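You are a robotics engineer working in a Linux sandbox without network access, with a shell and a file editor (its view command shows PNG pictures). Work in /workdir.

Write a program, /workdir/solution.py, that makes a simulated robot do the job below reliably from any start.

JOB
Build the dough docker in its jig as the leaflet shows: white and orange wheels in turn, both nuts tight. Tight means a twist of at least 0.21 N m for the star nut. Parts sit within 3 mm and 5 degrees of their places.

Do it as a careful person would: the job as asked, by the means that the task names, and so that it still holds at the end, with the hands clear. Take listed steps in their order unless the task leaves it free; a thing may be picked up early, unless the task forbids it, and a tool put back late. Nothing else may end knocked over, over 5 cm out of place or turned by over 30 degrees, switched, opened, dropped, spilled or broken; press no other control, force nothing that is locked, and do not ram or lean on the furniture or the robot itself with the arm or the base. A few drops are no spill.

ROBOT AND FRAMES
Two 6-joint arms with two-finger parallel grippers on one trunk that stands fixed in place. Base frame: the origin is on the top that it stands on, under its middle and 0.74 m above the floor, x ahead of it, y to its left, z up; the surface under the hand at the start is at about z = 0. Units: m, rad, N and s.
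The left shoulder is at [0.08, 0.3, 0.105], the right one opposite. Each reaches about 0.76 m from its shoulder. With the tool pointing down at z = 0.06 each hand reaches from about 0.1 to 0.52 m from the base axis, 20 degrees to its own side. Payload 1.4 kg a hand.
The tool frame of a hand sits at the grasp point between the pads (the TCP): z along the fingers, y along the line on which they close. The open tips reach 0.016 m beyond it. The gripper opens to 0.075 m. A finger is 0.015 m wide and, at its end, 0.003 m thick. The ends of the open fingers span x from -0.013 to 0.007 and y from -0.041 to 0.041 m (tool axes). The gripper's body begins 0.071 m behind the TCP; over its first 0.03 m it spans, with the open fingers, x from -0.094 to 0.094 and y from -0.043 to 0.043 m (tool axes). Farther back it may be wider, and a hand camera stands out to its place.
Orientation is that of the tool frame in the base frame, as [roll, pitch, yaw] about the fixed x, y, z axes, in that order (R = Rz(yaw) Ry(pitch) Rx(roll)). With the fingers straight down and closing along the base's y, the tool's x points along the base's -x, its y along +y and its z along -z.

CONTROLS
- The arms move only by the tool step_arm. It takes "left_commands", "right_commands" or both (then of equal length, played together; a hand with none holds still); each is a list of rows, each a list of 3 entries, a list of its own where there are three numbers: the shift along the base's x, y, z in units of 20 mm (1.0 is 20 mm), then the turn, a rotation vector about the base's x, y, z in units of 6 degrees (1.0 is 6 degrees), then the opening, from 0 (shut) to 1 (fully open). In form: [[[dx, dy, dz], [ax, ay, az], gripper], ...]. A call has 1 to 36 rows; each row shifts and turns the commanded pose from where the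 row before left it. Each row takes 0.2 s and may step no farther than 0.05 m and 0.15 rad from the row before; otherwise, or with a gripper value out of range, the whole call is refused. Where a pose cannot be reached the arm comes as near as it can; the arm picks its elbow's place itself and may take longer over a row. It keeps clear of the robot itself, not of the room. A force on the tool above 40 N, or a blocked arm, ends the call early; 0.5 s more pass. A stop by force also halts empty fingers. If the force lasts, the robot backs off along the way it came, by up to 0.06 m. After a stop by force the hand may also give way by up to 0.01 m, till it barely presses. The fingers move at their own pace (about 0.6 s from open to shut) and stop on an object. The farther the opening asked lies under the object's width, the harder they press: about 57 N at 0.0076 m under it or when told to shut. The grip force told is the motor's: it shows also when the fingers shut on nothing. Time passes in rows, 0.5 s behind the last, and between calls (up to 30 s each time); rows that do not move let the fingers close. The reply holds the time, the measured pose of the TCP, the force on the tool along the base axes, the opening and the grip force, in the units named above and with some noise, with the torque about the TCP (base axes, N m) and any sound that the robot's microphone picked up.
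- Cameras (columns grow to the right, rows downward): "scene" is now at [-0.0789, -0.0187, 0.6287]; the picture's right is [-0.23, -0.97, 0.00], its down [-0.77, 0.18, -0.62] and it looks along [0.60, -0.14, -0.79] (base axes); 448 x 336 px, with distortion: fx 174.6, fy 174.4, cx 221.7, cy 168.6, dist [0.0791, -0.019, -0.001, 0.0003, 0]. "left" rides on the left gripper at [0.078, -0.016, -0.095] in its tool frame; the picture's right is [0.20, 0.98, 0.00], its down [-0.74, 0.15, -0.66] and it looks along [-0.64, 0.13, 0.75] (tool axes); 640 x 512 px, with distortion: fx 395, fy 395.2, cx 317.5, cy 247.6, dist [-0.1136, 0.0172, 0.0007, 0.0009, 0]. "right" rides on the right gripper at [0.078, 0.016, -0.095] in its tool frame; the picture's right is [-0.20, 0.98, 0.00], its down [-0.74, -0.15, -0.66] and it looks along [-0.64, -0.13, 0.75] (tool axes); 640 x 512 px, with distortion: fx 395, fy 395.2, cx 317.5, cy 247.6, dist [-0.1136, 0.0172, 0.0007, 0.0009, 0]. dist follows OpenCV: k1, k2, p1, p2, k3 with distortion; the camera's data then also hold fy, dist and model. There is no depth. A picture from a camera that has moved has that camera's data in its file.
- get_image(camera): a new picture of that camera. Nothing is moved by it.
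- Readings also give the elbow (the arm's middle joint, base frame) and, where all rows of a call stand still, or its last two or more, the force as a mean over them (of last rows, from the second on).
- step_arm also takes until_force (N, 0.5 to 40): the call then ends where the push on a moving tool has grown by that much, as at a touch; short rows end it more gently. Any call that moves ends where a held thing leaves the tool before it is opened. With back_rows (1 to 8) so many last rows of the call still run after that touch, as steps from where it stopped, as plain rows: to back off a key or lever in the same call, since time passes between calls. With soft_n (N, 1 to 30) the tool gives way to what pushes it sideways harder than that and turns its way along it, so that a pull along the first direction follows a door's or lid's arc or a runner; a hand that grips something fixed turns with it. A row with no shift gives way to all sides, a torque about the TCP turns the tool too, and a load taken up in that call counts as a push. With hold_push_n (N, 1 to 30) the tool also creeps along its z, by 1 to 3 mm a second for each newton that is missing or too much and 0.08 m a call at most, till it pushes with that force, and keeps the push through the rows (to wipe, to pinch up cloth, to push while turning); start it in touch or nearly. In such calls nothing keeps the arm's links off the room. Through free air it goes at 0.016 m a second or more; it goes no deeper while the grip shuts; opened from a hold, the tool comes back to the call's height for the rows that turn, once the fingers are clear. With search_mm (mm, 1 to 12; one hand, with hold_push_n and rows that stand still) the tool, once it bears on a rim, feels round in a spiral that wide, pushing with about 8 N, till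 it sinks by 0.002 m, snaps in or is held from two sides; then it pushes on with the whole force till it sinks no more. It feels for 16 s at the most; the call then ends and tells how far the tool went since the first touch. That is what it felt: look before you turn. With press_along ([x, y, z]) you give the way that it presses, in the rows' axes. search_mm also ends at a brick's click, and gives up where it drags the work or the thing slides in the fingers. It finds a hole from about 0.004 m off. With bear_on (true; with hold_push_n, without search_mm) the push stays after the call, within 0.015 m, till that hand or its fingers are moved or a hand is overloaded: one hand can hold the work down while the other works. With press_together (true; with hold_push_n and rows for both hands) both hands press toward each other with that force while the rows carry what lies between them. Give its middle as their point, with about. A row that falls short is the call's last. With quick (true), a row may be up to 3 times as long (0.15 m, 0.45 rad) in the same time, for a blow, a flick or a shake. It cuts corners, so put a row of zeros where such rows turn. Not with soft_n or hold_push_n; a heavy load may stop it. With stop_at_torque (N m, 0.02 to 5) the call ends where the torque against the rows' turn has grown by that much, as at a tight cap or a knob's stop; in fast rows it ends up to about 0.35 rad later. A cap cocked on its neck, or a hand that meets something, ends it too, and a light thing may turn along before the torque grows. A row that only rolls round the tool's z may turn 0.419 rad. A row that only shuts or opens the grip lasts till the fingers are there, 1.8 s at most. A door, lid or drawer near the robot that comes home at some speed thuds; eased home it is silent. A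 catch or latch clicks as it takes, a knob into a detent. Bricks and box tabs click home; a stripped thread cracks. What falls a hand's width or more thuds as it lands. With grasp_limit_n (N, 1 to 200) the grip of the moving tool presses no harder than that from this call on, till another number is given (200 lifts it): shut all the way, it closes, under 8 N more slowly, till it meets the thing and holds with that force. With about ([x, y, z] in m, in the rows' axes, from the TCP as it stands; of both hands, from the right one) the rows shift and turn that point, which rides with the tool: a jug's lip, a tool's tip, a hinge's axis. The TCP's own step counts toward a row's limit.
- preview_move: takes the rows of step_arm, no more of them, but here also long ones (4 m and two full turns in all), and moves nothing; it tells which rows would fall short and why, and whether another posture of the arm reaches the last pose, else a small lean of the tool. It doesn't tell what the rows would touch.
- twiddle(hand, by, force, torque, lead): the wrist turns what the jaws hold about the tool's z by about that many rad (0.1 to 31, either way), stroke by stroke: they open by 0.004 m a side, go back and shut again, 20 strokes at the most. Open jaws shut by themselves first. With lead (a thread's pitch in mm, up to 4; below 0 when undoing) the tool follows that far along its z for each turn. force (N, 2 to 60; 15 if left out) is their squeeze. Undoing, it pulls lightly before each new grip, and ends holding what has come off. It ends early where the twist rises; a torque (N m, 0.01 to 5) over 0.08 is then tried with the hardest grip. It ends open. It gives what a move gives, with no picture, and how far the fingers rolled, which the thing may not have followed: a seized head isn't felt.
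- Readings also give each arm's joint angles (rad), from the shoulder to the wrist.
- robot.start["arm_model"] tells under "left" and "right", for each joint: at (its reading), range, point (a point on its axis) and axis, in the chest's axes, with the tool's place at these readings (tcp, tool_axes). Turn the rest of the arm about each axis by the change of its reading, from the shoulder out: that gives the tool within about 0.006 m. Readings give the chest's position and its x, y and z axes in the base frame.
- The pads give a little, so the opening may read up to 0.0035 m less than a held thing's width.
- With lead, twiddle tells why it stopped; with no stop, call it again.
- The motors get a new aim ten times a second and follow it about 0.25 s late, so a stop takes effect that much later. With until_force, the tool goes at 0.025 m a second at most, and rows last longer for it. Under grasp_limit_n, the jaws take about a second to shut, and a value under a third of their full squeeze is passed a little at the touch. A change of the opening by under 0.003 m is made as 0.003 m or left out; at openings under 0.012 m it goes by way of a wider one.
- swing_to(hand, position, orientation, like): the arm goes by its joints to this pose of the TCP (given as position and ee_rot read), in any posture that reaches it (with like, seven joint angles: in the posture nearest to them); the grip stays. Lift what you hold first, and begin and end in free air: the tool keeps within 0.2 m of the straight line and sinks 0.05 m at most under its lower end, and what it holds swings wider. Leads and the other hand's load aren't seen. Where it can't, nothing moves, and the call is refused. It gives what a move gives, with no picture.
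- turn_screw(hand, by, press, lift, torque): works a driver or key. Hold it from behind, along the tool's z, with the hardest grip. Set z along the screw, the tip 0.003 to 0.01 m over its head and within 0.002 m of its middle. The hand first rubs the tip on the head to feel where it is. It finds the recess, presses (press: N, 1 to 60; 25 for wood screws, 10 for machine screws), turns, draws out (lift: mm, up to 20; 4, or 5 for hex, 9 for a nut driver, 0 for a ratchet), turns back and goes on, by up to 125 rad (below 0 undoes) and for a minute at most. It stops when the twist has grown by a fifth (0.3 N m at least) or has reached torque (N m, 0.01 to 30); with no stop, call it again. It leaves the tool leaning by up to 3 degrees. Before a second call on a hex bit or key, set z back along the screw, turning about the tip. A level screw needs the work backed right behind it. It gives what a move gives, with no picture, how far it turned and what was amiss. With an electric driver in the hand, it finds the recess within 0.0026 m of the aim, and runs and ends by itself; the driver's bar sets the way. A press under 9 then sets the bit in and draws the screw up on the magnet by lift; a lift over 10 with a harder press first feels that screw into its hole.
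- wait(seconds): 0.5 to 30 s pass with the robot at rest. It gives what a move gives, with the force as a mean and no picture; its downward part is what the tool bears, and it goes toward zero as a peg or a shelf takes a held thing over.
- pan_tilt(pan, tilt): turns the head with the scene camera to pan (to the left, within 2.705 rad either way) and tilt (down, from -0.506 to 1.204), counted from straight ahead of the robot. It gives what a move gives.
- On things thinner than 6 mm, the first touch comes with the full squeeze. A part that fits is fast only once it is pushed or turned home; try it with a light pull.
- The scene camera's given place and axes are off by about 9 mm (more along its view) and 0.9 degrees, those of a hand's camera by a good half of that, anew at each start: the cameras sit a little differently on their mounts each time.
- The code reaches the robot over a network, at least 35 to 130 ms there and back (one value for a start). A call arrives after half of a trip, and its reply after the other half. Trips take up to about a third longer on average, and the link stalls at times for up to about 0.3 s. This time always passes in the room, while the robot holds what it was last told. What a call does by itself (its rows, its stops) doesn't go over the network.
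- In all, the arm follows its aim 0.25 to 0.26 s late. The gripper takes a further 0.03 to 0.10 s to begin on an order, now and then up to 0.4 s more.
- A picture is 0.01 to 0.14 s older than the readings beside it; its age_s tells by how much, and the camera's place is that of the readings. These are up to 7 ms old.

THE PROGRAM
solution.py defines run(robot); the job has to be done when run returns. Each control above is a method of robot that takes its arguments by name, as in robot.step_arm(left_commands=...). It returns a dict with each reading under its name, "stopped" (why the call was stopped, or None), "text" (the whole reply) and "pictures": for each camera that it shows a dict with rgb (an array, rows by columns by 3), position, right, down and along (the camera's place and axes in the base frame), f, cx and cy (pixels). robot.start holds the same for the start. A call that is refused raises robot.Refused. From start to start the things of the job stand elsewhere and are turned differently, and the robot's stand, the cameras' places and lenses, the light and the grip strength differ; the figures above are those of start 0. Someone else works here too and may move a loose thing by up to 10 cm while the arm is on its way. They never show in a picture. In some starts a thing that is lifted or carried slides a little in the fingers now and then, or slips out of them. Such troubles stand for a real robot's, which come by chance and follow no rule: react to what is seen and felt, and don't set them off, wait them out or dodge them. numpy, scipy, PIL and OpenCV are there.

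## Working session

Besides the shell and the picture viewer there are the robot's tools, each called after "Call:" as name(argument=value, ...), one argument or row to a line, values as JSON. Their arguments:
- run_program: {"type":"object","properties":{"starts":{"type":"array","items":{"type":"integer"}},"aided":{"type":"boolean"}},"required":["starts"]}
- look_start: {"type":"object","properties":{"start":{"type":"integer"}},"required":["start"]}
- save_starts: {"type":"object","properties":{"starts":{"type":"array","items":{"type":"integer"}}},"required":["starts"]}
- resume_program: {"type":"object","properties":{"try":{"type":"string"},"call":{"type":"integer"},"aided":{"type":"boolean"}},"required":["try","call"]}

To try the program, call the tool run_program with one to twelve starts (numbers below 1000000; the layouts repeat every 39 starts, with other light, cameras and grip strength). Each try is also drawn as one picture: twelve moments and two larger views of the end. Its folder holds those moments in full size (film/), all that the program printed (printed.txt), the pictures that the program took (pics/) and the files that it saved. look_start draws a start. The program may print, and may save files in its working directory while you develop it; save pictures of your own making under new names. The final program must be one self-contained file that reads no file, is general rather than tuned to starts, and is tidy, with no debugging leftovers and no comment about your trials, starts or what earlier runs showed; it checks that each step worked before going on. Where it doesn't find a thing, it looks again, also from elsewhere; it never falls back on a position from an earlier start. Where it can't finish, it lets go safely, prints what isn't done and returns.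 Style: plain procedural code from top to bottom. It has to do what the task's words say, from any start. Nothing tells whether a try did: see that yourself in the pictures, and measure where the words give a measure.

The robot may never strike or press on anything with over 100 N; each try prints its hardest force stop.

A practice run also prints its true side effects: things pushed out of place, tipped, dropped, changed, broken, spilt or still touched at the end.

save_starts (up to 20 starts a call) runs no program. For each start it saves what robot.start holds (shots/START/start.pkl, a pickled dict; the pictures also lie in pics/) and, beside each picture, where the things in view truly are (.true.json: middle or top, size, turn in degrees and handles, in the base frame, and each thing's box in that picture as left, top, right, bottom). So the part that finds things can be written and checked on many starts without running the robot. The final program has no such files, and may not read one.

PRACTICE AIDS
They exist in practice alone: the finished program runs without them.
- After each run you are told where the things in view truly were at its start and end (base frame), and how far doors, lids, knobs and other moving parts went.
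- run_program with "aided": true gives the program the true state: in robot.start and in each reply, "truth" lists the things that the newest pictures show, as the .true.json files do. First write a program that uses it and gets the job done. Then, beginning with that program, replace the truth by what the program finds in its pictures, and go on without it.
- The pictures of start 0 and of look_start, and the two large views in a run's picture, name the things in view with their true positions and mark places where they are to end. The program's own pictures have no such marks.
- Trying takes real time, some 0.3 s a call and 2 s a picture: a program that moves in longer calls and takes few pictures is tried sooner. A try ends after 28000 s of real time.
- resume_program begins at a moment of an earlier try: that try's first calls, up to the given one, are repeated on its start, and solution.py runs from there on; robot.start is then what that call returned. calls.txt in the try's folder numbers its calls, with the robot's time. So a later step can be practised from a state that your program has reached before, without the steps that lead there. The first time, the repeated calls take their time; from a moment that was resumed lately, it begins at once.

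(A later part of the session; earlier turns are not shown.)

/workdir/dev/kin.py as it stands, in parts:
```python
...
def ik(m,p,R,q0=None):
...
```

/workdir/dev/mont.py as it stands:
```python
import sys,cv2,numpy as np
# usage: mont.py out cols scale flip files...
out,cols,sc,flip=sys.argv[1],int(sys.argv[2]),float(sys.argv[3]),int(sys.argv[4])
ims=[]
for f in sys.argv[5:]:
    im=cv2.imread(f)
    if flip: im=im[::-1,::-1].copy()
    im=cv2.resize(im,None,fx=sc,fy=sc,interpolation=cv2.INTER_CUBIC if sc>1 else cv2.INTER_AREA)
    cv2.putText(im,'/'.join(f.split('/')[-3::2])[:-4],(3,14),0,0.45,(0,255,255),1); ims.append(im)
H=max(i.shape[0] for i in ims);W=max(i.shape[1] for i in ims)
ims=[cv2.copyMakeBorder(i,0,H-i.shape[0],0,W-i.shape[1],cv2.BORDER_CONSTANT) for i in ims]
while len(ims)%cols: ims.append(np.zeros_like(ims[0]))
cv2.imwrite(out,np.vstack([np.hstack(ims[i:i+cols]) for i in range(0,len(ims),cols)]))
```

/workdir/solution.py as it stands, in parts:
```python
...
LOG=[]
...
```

View /workdir/dev/m.png

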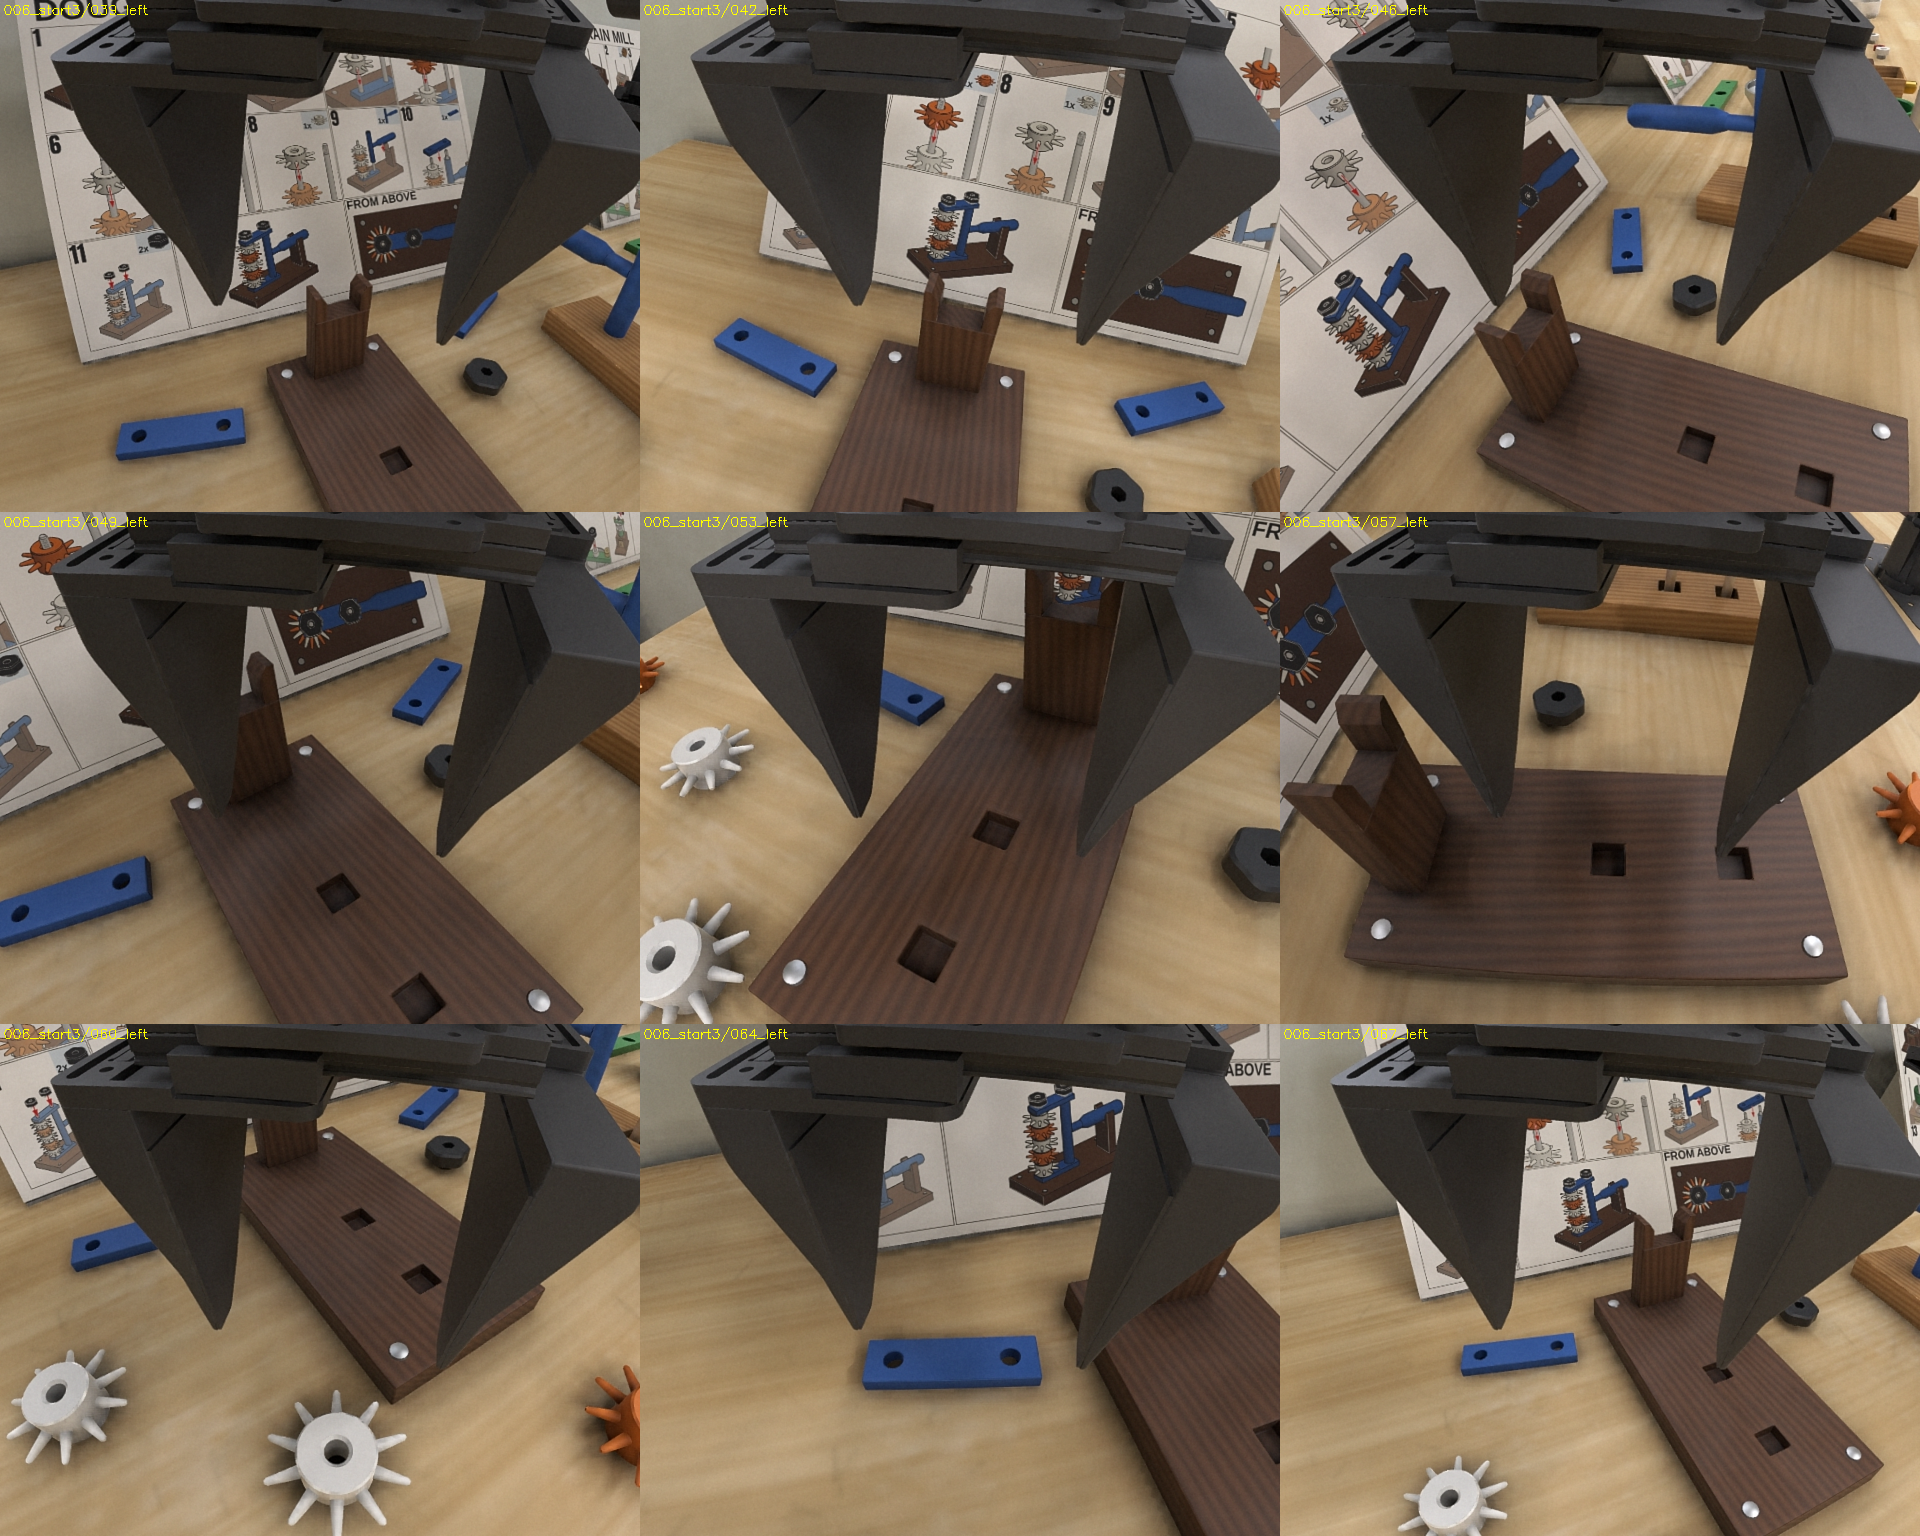

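View /workdir/dev/m2.png

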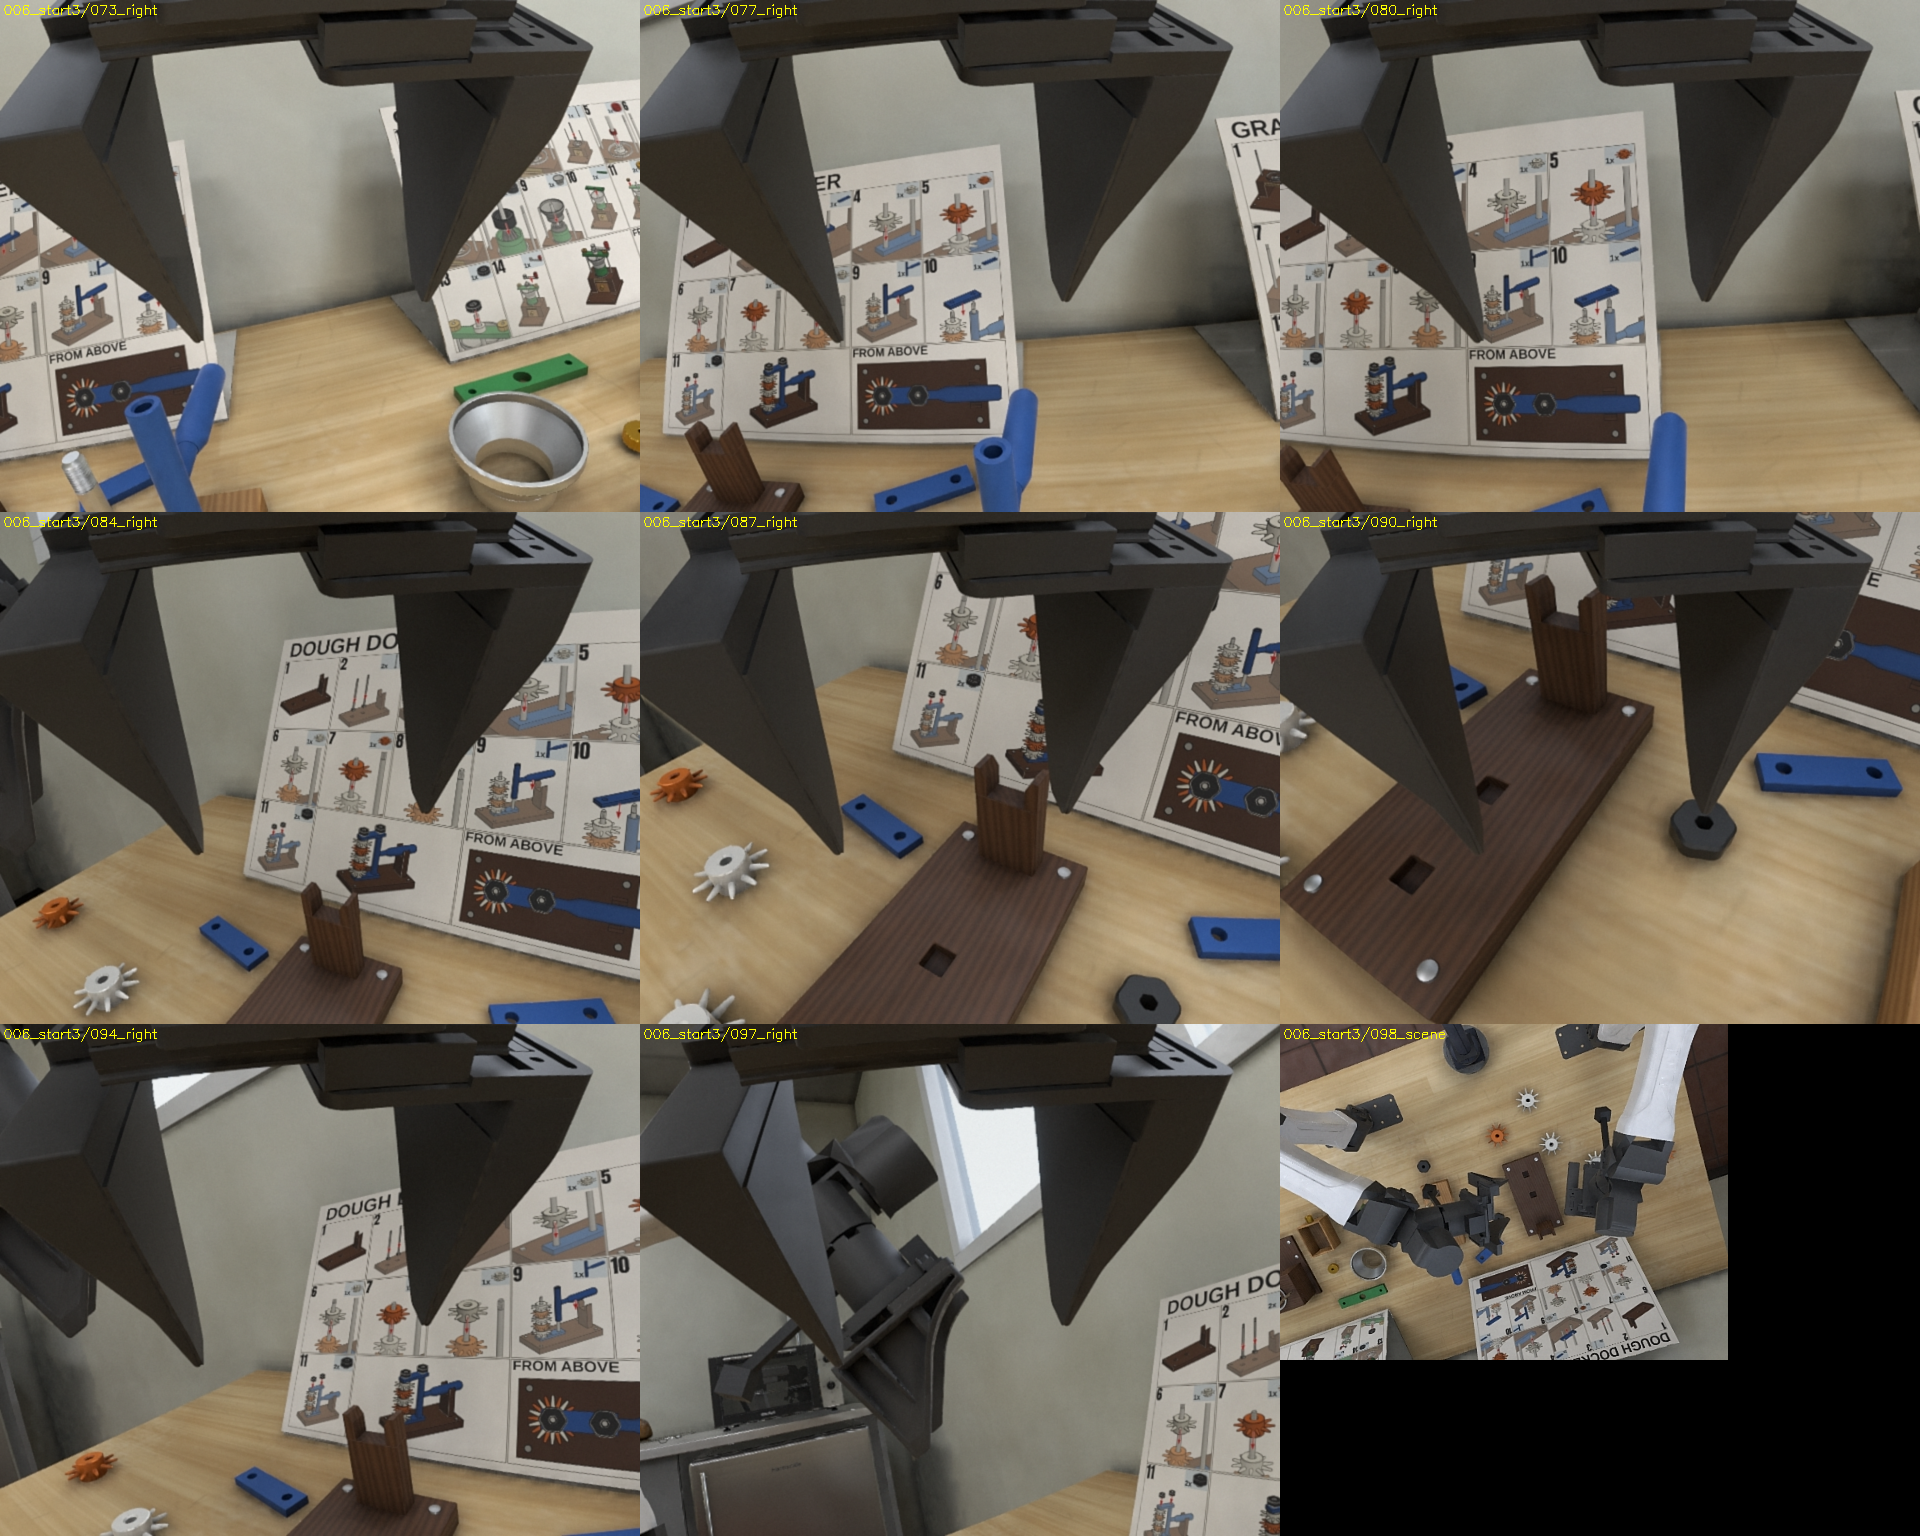

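```bash
cd /workdir
cat > dev/lib1.py <<'E'
import numpy as np, cv2, pickle, time
from scipy.spatial.transform import Rotation as Rot
def rpy(r): return Rot.from_euler('xyz', r).as_matrix()
DOWN=np.diag([-1.,1,-1])
def Rz(a): return Rot.from_rotvec([0,0,a]).as_matrix()
def Ry(a): return Rot.from_rotvec([0,a,0]).as_matrix()
def Rx(a): return Rot.from_rotvec([a,0,0]).as_matrix()
S={}; CMD={}; LOG=[]; MOV=[]
def upd(r):
    S['r']=r
    MOV.append(dict(read={k:v for k,v in r.items() if k not in('pictures','truth','text','arm_model')},cmd=dict(CMD)))
    return r
def pose(h):
    r=S['r']; return np.array(r[h+'_position']), rpy(r[h+'_ee_rot'])
def init(robot):
    S['r']=robot.start
    for h in('left','right'): CMD[h]=pose(h)
    upd(robot.start)
def move(robot,h,p,R,g=1.0,step=0.03,still=0,**kw):
    p0,R0=CMD[h]
    d=np.array(p)-p0; w=Rot.from_matrix(R@R0.T).as_rotvec()
    n=int(max(1,np.ceil(np.linalg.norm(d)/step),np.ceil(np.linalg.norm(w)/0.13)))
    rows=[[(d/n/0.02).tolist(),(w/n/np.radians(6)).tolist(),g]]*n+[[[0,0,0],[0,0,0],g]]*still
    CMD[h]=(np.array(p,float),R)
    for i in range(0,len(rows),36):
        r=upd(robot.step_arm(**{h+'_commands':rows[i:i+36]},**kw))
        bad=[l for l in r['text'].split('\n') if 'reach' in l]
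        if bad or r['stopped']:
            print(h,np.round(p,3),bad,r['stopped']); CMD[h]=pose(h); break
    return r
def snap(robot,h,tag=''):
    r=robot.get_image(camera=h)
    LOG.append(dict(h=h,tag=tag,pic=r['pictures'][h],truth=r.get('truth'),cmd=dict(CMD),read={k:v for k,v in S['r'].items() if k not in('pictures','truth')}))
    return r
def save(robot):
    pickle.dump(dict(log=LOG,mov=MOV,model=robot.start['arm_model']),open('log.pkl','wb'))
def tool(h,p,tilt,yaw=0,roll=0,side=0):
    az=np.arctan2(p[1]-(0.3 if h=='left' else -0.3),p[0]-0.06)
    return Rz(az+np.radians(yaw))@Ry(-np.radians(tilt))@Rx(np.radians(side))@DOWN@Rz(np.radians(roll))
def go(robot,h,p,tilt,yaw=0,roll=0,g=1.0,side=0):
    return move(robot,h,p,tool(h,p,tilt,yaw,roll,side),g,still=3)
E
cat > dev/gen1.py <<'E'
import sys; sys.path.insert(0,'dev')
from kin import *; from lib1 import *
d=pickle.load(open('shots/3/start.pkl','rb')); m=d['arm_model']['left']
rng=np.random.default_rng(0)
c=np.array([0.078,-0.016,-0.095]); A=np.array([[0.2,0.98,0],[-0.74,0.15,-0.66],[-0.64,0.13,0.75]])
J=np.array([[0.29,0.075,0.016],[0.285,0.0,0.016],[0.465,0.055,0.016],[0.46,-0.02,0.016]])
out=[]
while len(out)<24:
    p=np.array([rng.uniform(0.15,0.47),rng.uniform(-0.1,0.25),rng.uniform(0.115,0.26)])
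    t,ro,si=rng.uniform(0,35),rng.uniform(-100,100),rng.uniform(-35,35)
    R=tool('left',p,t,0,ro,si); q,e,mg=ik(m,p,R)
    if e>1e-3 or mg.min()<0.12 or q[2]>2.4: continue
    X=((J-p)@R-c)@A.T; uv=X[:,:2]/X[:,2:]*395+[317,247]
    if (X[:,2]>0).all() and (uv[:,0]>30).all() and (uv[:,0]<610).all() and (uv[:,1]>25).all() and (uv[:,1]<215).sum()>=3 and (uv[:,1]<280).all(): out.append((np.round(p,3).tolist(),round(t),round(ro),round(si)))
out.sort(key=lambda o:o[2]); print(out)
E
python3 dev/gen1.py > dev/poses.txt; cat dev/poses.txt;  cat dev/lib1.py > solution.py; cat >> solution.py <<E
POSES=$(cat dev/poses.txt)
def run(robot):
    init(robot)
    go(robot,'right',[0.3,-0.4,0.2],30)
    h='left'
    go(robot,h,[0.33,0.2,0.16],20)
    for p,t,ro,si in POSES:
        go(robot,h,p,t,0,ro,1.0,si); snap(robot,h,'jig')
    go(robot,h,[0.33,0.2,0.16],20)
    go(robot,h,[0.33,0.06,0.2],30,yaw=0); snap(robot,h,'rack')
    go(robot,h,[0.33,-0.06,0.15],15,roll=30); snap(robot,h,'rack')
    go(robot,h,[0.29,-0.10,0.13],15,roll=30); snap(robot,h,'rack')
    go(robot,h,[0.40,-0.08,0.12],20,roll=60); snap(robot,h,'rack')
    go(robot,h,[0.33,0.06,0.2],30,yaw=0)
    h='right'
    go(robot,h,[0.2,-0.3,0.17],15); snap(robot,h,'rack')
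    go(robot,h,[0.28,-0.3,0.15],5,roll=-60); snap(robot,h,'rack')
    go(robot,h,[0.34,-0.3,0.12],5,roll=-70); snap(robot,h,'rack')
    go(robot,h,[0.28,-0.3,0.21],25)
    move(robot,h,[0.33,-0.12,0.27],Rz(1.2)@Ry(-1.0)@DOWN,still=3)
    move(robot,'left',[0.38,0.1,0.13],Rz(-0.17)@Ry(-0.17)@DOWN,still=3); snap(robot,h,'grip')
    move(robot,'left',[0.38,0.1,0.13],Rz(-0.17)@Ry(-0.17)@DOWN@Rz(1.57),still=3); snap(robot,h,'grip')
    move(robot,'left',[0.38,0.1,0.13],Rz(-0.17)@Ry(-0.17)@DOWN@Rz(1.57),g=0.2,still=5); snap(robot,h,'grip'); snap(robot,'left','grip')
    move(robot,'left',[0.38,0.1,0.13],Rz(-0.17)@Ry(-0.17)@DOWN@Rz(-1.57),g=0.0,still=5); snap(robot,h,'grip'); snap(robot,'left','grip')
    save(robot)
E
```

```text
[([0.175, 0.034, 0.139], 13, -97, 23), ([0.219, 0.067, 0.155], 31, -88, 10), ([0.28, -0.004, 0.216], 32, -86, 6), ([0.318, 0.063, 0.147], 26, -77, -18), ([0.19, 0.116, 0.154], 13, -65, 18), ([0.199, -0.03, 0.178], 18, -61, 20), ([0.17, 0.163, 0.156], 24, -45, 24), ([0.206, 0.082, 0.147], 23, -39, 35), ([0.205, 0.073, 0.167], 29, -6, 4), ([0.18, 0.103, 0.144], 28, -2, 34), ([0.21, 0.174, 0.156], 34, 5, 5), ([0.205, 0.198, 0.163], 28, 22, -20), ([0.205, 0.188, 0.214], 33, 26, -19), ([0.266, 0.102, 0.192], 12, 27, 12), ([0.255, 0.104, 0.13], 35, 31, -3), ([0.246, 0.048, 0.119], 4, 34, 10), ([0.286, 0.105, 0.133], 33, 37, 23), ([0.193, 0.152, 0.159], 27, 37, 10), ([0.28, 0.223, 0.215], 24, 42, 3), ([0.221, 0.143, 0.183], 30, 43, 18), ([0.274, 0.164, 0.215], 24, 54, -7), ([0.322, 0.185, 0.172], 16, 71, -31), ([0.185, 0.156, 0.181], 22, 73, 15), ([0.287, 0.195, 0.127], 31, 88, -17)]
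```

Call:
run_program(
  starts=[3],
  aided=true,
)

```text
start 3: the program ran to its end; ended at 101 s after 78 calls; force stops 0; side effects: none; picture: runs/007_start3/film.png
truly, at the start (base frame, m): long bolt middle [0.283, -0.194, 0.083], turned -96.0 degrees; side arm middle [0.448, 0.145, 0.004], turned -102.0 degrees; long bolt middle [0.328, -0.198, 0.083], turned -96.0 degrees; side arm middle [0.477, -0.127, 0.004], turned -66.0 degrees; pin wheel middle [0.15, 0.093, 0.011], turned -151.0 degrees; pin wheel middle [0.202, -0.003, 0.011], turned -69.0 degrees; pin wheel middle [0.348, 0.201, 0.011], turned -120.0 degrees; pin wheel middle [0.382, 0.361, 0.011], turned -29.0 degrees; pin wheel middle [0.266, 0.112, 0.011], turned 3.0 degrees; docker handle middle [0.439, -0.209, 0.078], turned -96.0 degrees; star nut middle [0.211, -0.198, 0.008], turned 159.0 degrees; star nut middle [0.402, -0.073, 0.008], turned -102.0 degrees; bolt rack middle [0.343, -0.199, 0.035], turned -96.0 degrees; hopper middle [0.39, -0.415, 0.023], turned -90.0 degrees; burr housing middle [0.27, -0.4, 0.019], turned -90.0 degrees; bridge middle [0.48, -0.485, 0.005], turned -90.0 degrees
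truly, at the end (base frame, m): long bolt middle [0.283, -0.194, 0.083], turned -96.0 degrees; side arm middle [0.448, 0.145, 0.004], turned -102.0 degrees; side arm middle [0.477, -0.127, 0.004], turned -66.0 degrees; pin wheel middle [0.15, 0.093, 0.011], turned -151.0 degrees; pin wheel middle [0.202, -0.003, 0.011], turned -69.0 degrees; pin wheel middle [0.348, 0.201, 0.011], turned -120.0 degrees; pin wheel middle [0.382, 0.361, 0.011], turned -29.0 degrees; pin wheel middle [0.266, 0.112, 0.011], turned 3.0 degrees; docker handle middle [0.439, -0.209, 0.078], turned -96.0 degrees; star nut middle [0.211, -0.198, 0.008], turned 159.0 degrees; star nut middle [0.402, -0.073, 0.008], turned -102.0 degrees; bolt rack middle [0.343, -0.199, 0.035], turned -96.0 degrees; dough docker leaflet middle [0.634, 0.0, 0.133], turned -91.0 degrees; burr housing middle [0.27, -0.4, 0.019], turned -90.0 degrees
```

```bash
cd /workdir; P=$(ls -d runs/*|tail -1)/pics; python3 dev/mont.py dev/m.png 6 0.5 1 $(ls $P/*_left.png | tail -n +2| head -24); python3 dev/mont.py dev/m2.png 4 0.75 1 $(ls $P/*_left.png | tail -n +26| head -4)  $(ls $P/*_right.png | grep -v 000_) $(ls $P/*_left.png | tail -1)
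```

```text
(no output)
```

View /workdir/dev/m2.png

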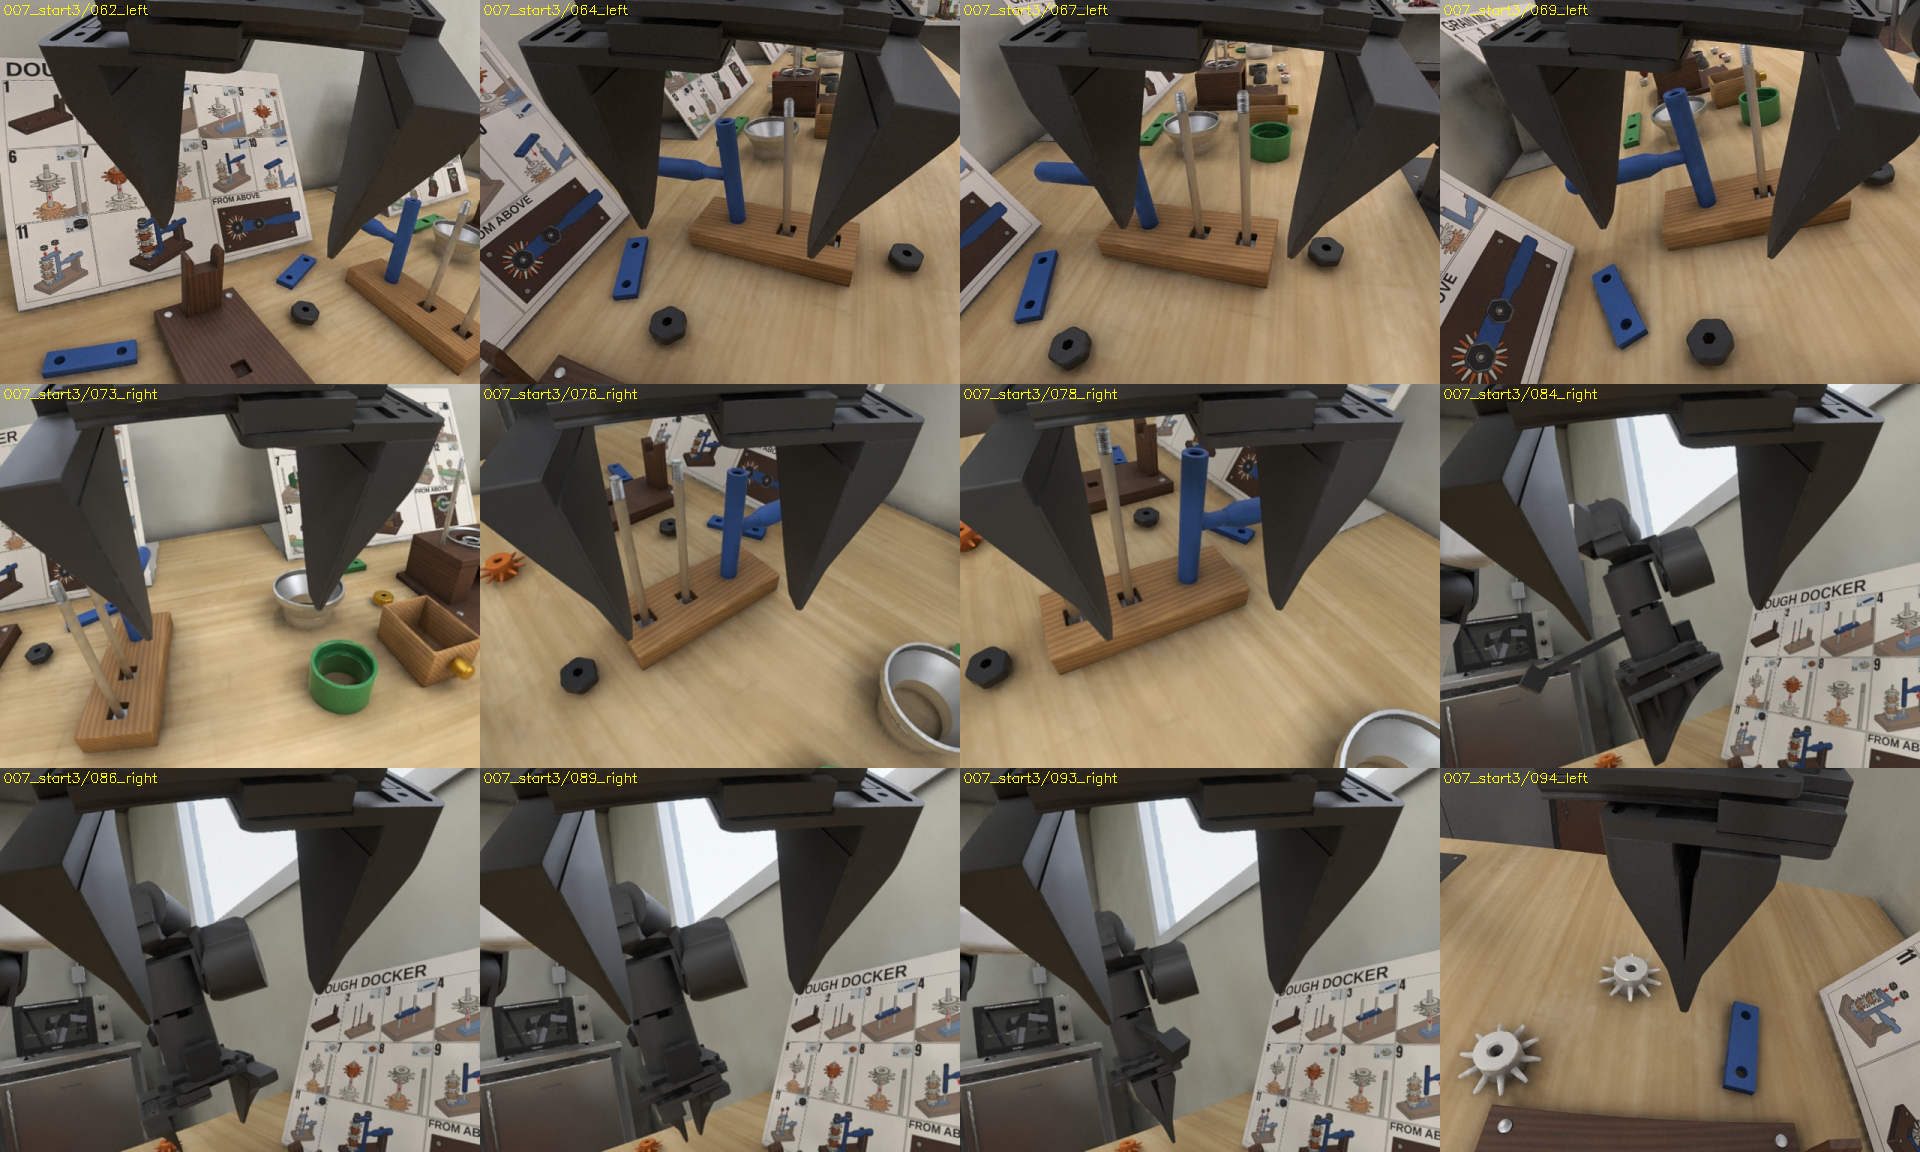

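```bash
cd /workdir; cat > dev/vis.py <<'E'
import numpy as np, cv2, pickle
from scipy.spatial.transform import Rotation as Rot
def K(p): return np.array([[p['f'],0,p['cx']],[0,p['fy'],p['cy']],[0,0,1]])
def campose(p):
    R=np.array([p['right'],p['down'],p['along']]).T
    u,s,v=np.linalg.svd(R); return u@v,np.array(p['position'])
def projc(p,X):
    X=np.asarray(X,float); x=X[...,0]/X[...,2]; y=X[...,1]/X[...,2]; r=x*x+y*y
    k1,k2,p1,p2,k3=p['dist']; d=1+k1*r+k2*r*r
    return np.stack([p['f']*(x*d+2*p1*x*y+p2*(r+2*x*x))+p['cx'],p['fy']*(y*d+p1*(r+2*y*y)+2*p2*x*y)+p['cy']],-1)
def proj(p,X,cam=None):
    R,t=cam or campose(p); return projc(p,(np.asarray(X)-t)@R)
def rays(p,uv):
    n=cv2.undistortPointsIter(np.asarray(uv,float).reshape(-1,1,2),K(p),np.array(p['dist']),None,None,(3,30,1e-9))[:,0]
    return np.c_[n,np.ones(len(n))]
def onplane(p,uv,z,cam=None):
    R,t=cam or campose(p); d=rays(p,uv)@R.T; return t+d*((z-t[2])/d[:,2])[:,None]
def crop(im,uv,r=30,s=8):
    M=np.array([[s,0,-(uv[0]-r)*s],[0,s,-(uv[1]-r)*s]],float)
    return cv2.warpAffine(im,M,(2*r*s,2*r*s),flags=cv2.INTER_CUBIC)
def grid(ims,c):
    ims=list(ims)
    while len(ims)%c: ims.append(np.zeros_like(ims[0]))
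    return np.vstack([np.hstack(ims[i:i+c]) for i in range(0,len(ims),c)])
def wr(n,im): cv2.imwrite(n,np.ascontiguousarray(im[:,:,::-1]))
def screws(rgb):
    g=rgb.astype(np.float32); b=cv2.GaussianBlur(g[:,:,2],(0,0),0.6)
    bg=cv2.medianBlur(rgb[:,:,2],31).astype(np.float32)
    m=(b>bg*1.55+8).astype(np.uint8)
    n,lab,st,ce=cv2.connectedComponentsWithStats(m); out=[]
    for i in range(1,n):
        x,y,w,h,a=st[i]
        if a<15 or a>700 or a<0.55*w*h or max(w,h)>2.5*min(w,h) or x<2 or y<2 or x+w>638 or y+h>510: continue
        mm=(lab==i).astype(np.uint8); ring=(cv2.dilate(mm,np.ones((9,9)))-cv2.dilate(mm,np.ones((5,5))))>0
        c=np.median(g[ring],0)
        if c[0]>1.15*c[1] and c[0]>1.2*c[2] and c[0]<130 and (g[ring][:,0]>1.1*g[ring][:,2]).mean()>0.9: out.append((*ce[i],a))
    return np.array(out).reshape(-1,3)
E
cat > dev/ba1.py <<'E'
import sys; sys.path.insert(0,'dev')
from vis import *
np.set_printoptions(precision=4,suppress=True,linewidth=200)
L=pickle.load(open('runs/007_start3/log.pkl','rb'))['log']
ims=[]
for l in L[:24]:
    p=l['pic']; s=screws(p['rgb']); X=onplane(p,s[:,:2],0.016); print(np.round(X[:,:2]*1000).astype(int).tolist())
    ims+= [crop(p['rgb'],u,15,6) for u in s[:2]]
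wr('dev/m.png',grid(ims[:30],10))
for t in L[0]['truth']: print(t)
E
python3 dev/ba1.py | cut -c1-250 | head -40
```

```text
[[274, -15], [272, 54], [426, -15], [438, 47], [297, 188]]
[[285, -20], [283, 53], [451, -21], [678, -96], [465, 39], [447, 51]]
[[284, -19], [284, 53], [453, -22], [279, 83], [548, 1], [451, 49], [1358, -170]]
[[288, -20], [568, -204], [288, 55], [678, -265], [464, -21], [481, -16], [563, -75], [668, -104], [462, 54]]
[[279, -17], [257, 79], [276, 55], [300, 173], [438, -14], [434, 56], [494, 61], [1020, -241], [907, 62]]
[[274, -17], [272, 53], [428, -18], [446, -5], [425, 49], [486, 54], [1614, 415]]
[[275, -13], [273, 59], [292, 192], [428, -6], [443, -3], [424, 62], [444, 47]]
[[249, 83], [269, 60], [272, -10], [316, 302], [415, 61], [419, -5], [430, 49], [466, 53]]
[[184, 5], [277, 56], [279, -18], [436, 57], [441, -14]]
[[177, 17], [264, 66], [267, -3], [407, 70], [411, 4], [1058, -1]]
[[186, 5], [281, 53], [283, -23], [445, 55], [450, -20], [622, -94]]
[[290, 42], [292, -39], [467, 42], [473, -39]]
[[287, 41], [288, -39], [463, 39], [467, -41], [2717, -924]]
[[277, 58], [441, 61], [443, -11], [514, -22], [558, -83]]
[[282, 56], [188, 8], [200, 10], [447, 58], [282, -20], [451, -17], [622, -161]]
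[[275, 64], [434, 67], [276, -8], [437, -3], [527, -51], [639, -94], [194, -164], [370, -270], [348, -399]]
[[281, 64], [439, 67], [444, -4], [282, -10]]
[[273, 61], [430, 64], [433, -7], [273, -13], [552, -57], [613, -122], [340, -922]]
[[319, 184], [285, 52], [455, 53], [285, -24], [457, -24], [535, -68]]
[[432, 65], [274, 62], [436, -6], [275, -11], [1633, -246], [336, -554]]
[[282, 52], [452, 52], [282, -25], [453, -24], [440, -836], [277, -896]]
[[161, 105], [286, 45], [465, 45], [286, -36], [549, -102], [556, -169]]
[[429, 71], [507, -24], [431, 1], [447, -8], [271, 66], [147, 114], [272, -5]]
[[462, 47], [285, 49], [284, -32], [176, -7], [331, -1029]]
{'name': 'long bolt', 'centre': [0.283, -0.194, 0.083], 'size': [0.014, 0.014, 0.15], 'yaw': -96.0, 'tilt': 0, 'foot_top_z': [0.008, 0.158]}
{'name': 'side arm', 'centre': [0.448, 0.145, 0.004], 'size': [0.082, 0.024, 0.008], 'yaw': -102.0, 'tilt': 0, 'foot_top_z': [0.0, 0.008]}
{'name': 'long bolt', 'centre': [0.328, -0.198, 0.083], 'size': [0.014, 0.014, 0.15], 'yaw': -96.0, 'tilt': 0, 'foot_top_z': [0.008, 0.158]}
{'name': 'side arm', 'centre': [0.477, -0.127, 0.004], 'size': [0.082, 0.024, 0.008], 'yaw': -66.0, 'tilt': 0, 'foot_top_z': [0.0, 0.008]}
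{'name': 'pin wheel', 'centre': [0.15, 0.093, 0.011], 'size': [0.057, 0.055, 0.022], 'yaw': -151.0, 'tilt': 0, 'foot_top_z': [0.0, 0.022]}
{'name': 'pin wheel', 'centre': [0.202, -0.003, 0.011], 'size': [0.057, 0.055, 0.022], 'yaw': -69.0, 'tilt': 0, 'foot_top_z': [0.0, 0.022]}
{'name': 'pin wheel', 'centre': [0.348, 0.201, 0.011], 'size': [0.057, 0.055, 0.022], 'yaw': -120.0, 'tilt': 0, 'foot_top_z': [0.0, 0.022]}
{'name': 'pin wheel', 'centre': [0.382, 0.361, 0.011], 'size': [0.057, 0.055, 0.022], 'yaw': -29.0, 'tilt': 0, 'foot_top_z': [0.0, 0.022]}
{'name': 'pin wheel', 'centre': [0.266, 0.112, 0.011], 'size': [0.057, 0.055, 0.022], 'yaw': 3.0, 'tilt': 0, 'foot_top_z': [0.0, 0.022]}
{'name': 'docker handle', 'centre': [0.439, -0.209, 0.078], 'size': [0.022, 0.13, 0.112], 'yaw': -96.0, 'tilt': 2, 'foot_top_z': [0.021, 0.136]}
{'name': 'star nut', 'centre': [0.211, -0.198, 0.008], 'size': [0.032, 0.032, 0.016], 'yaw': 159.0, 'tilt': 0, 'foot_top_z': [0.0, 0.016]}
{'name': 'star nut', 'centre': [0.402, -0.073, 0.008], 'size': [0.032, 0.032, 0.016], 'yaw': -102.0, 'tilt': 0, 'foot_top_z': [0.0, 0.016]}
{'name': 'burr housing', 'centre': [0.27, -0.4, 0.019], 'size': [0.06, 0.06, 0.038], 'yaw': -90.0, 'tilt': 0, 'foot_top_z': [0.0, 0.038]}
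{'name': 'hopper', 'centre': [0.39, -0.415, 0.023], 'size': [0.088, 0.088, 0.046], 'yaw': -90.0, 'tilt': 0, 'foot_top_z': [0.0, 0.046]}
{'name': 'thumb nut', 'centre': [0.38, -0.52, 0.007], 'size': [0.026, 0.026, 0.014], 'yaw': -90.0, 'tilt': 0, 'foot_top_z': [0.0, 0.014]}
{'name': 'bolt rack', 'centre': [0.343, -0.199, 0.035], 'size': [0.068, 0.17, 0.07], 'yaw': -96.0, 'tilt': 0, 'foot_top_z': [0.0, 0.07]}
```

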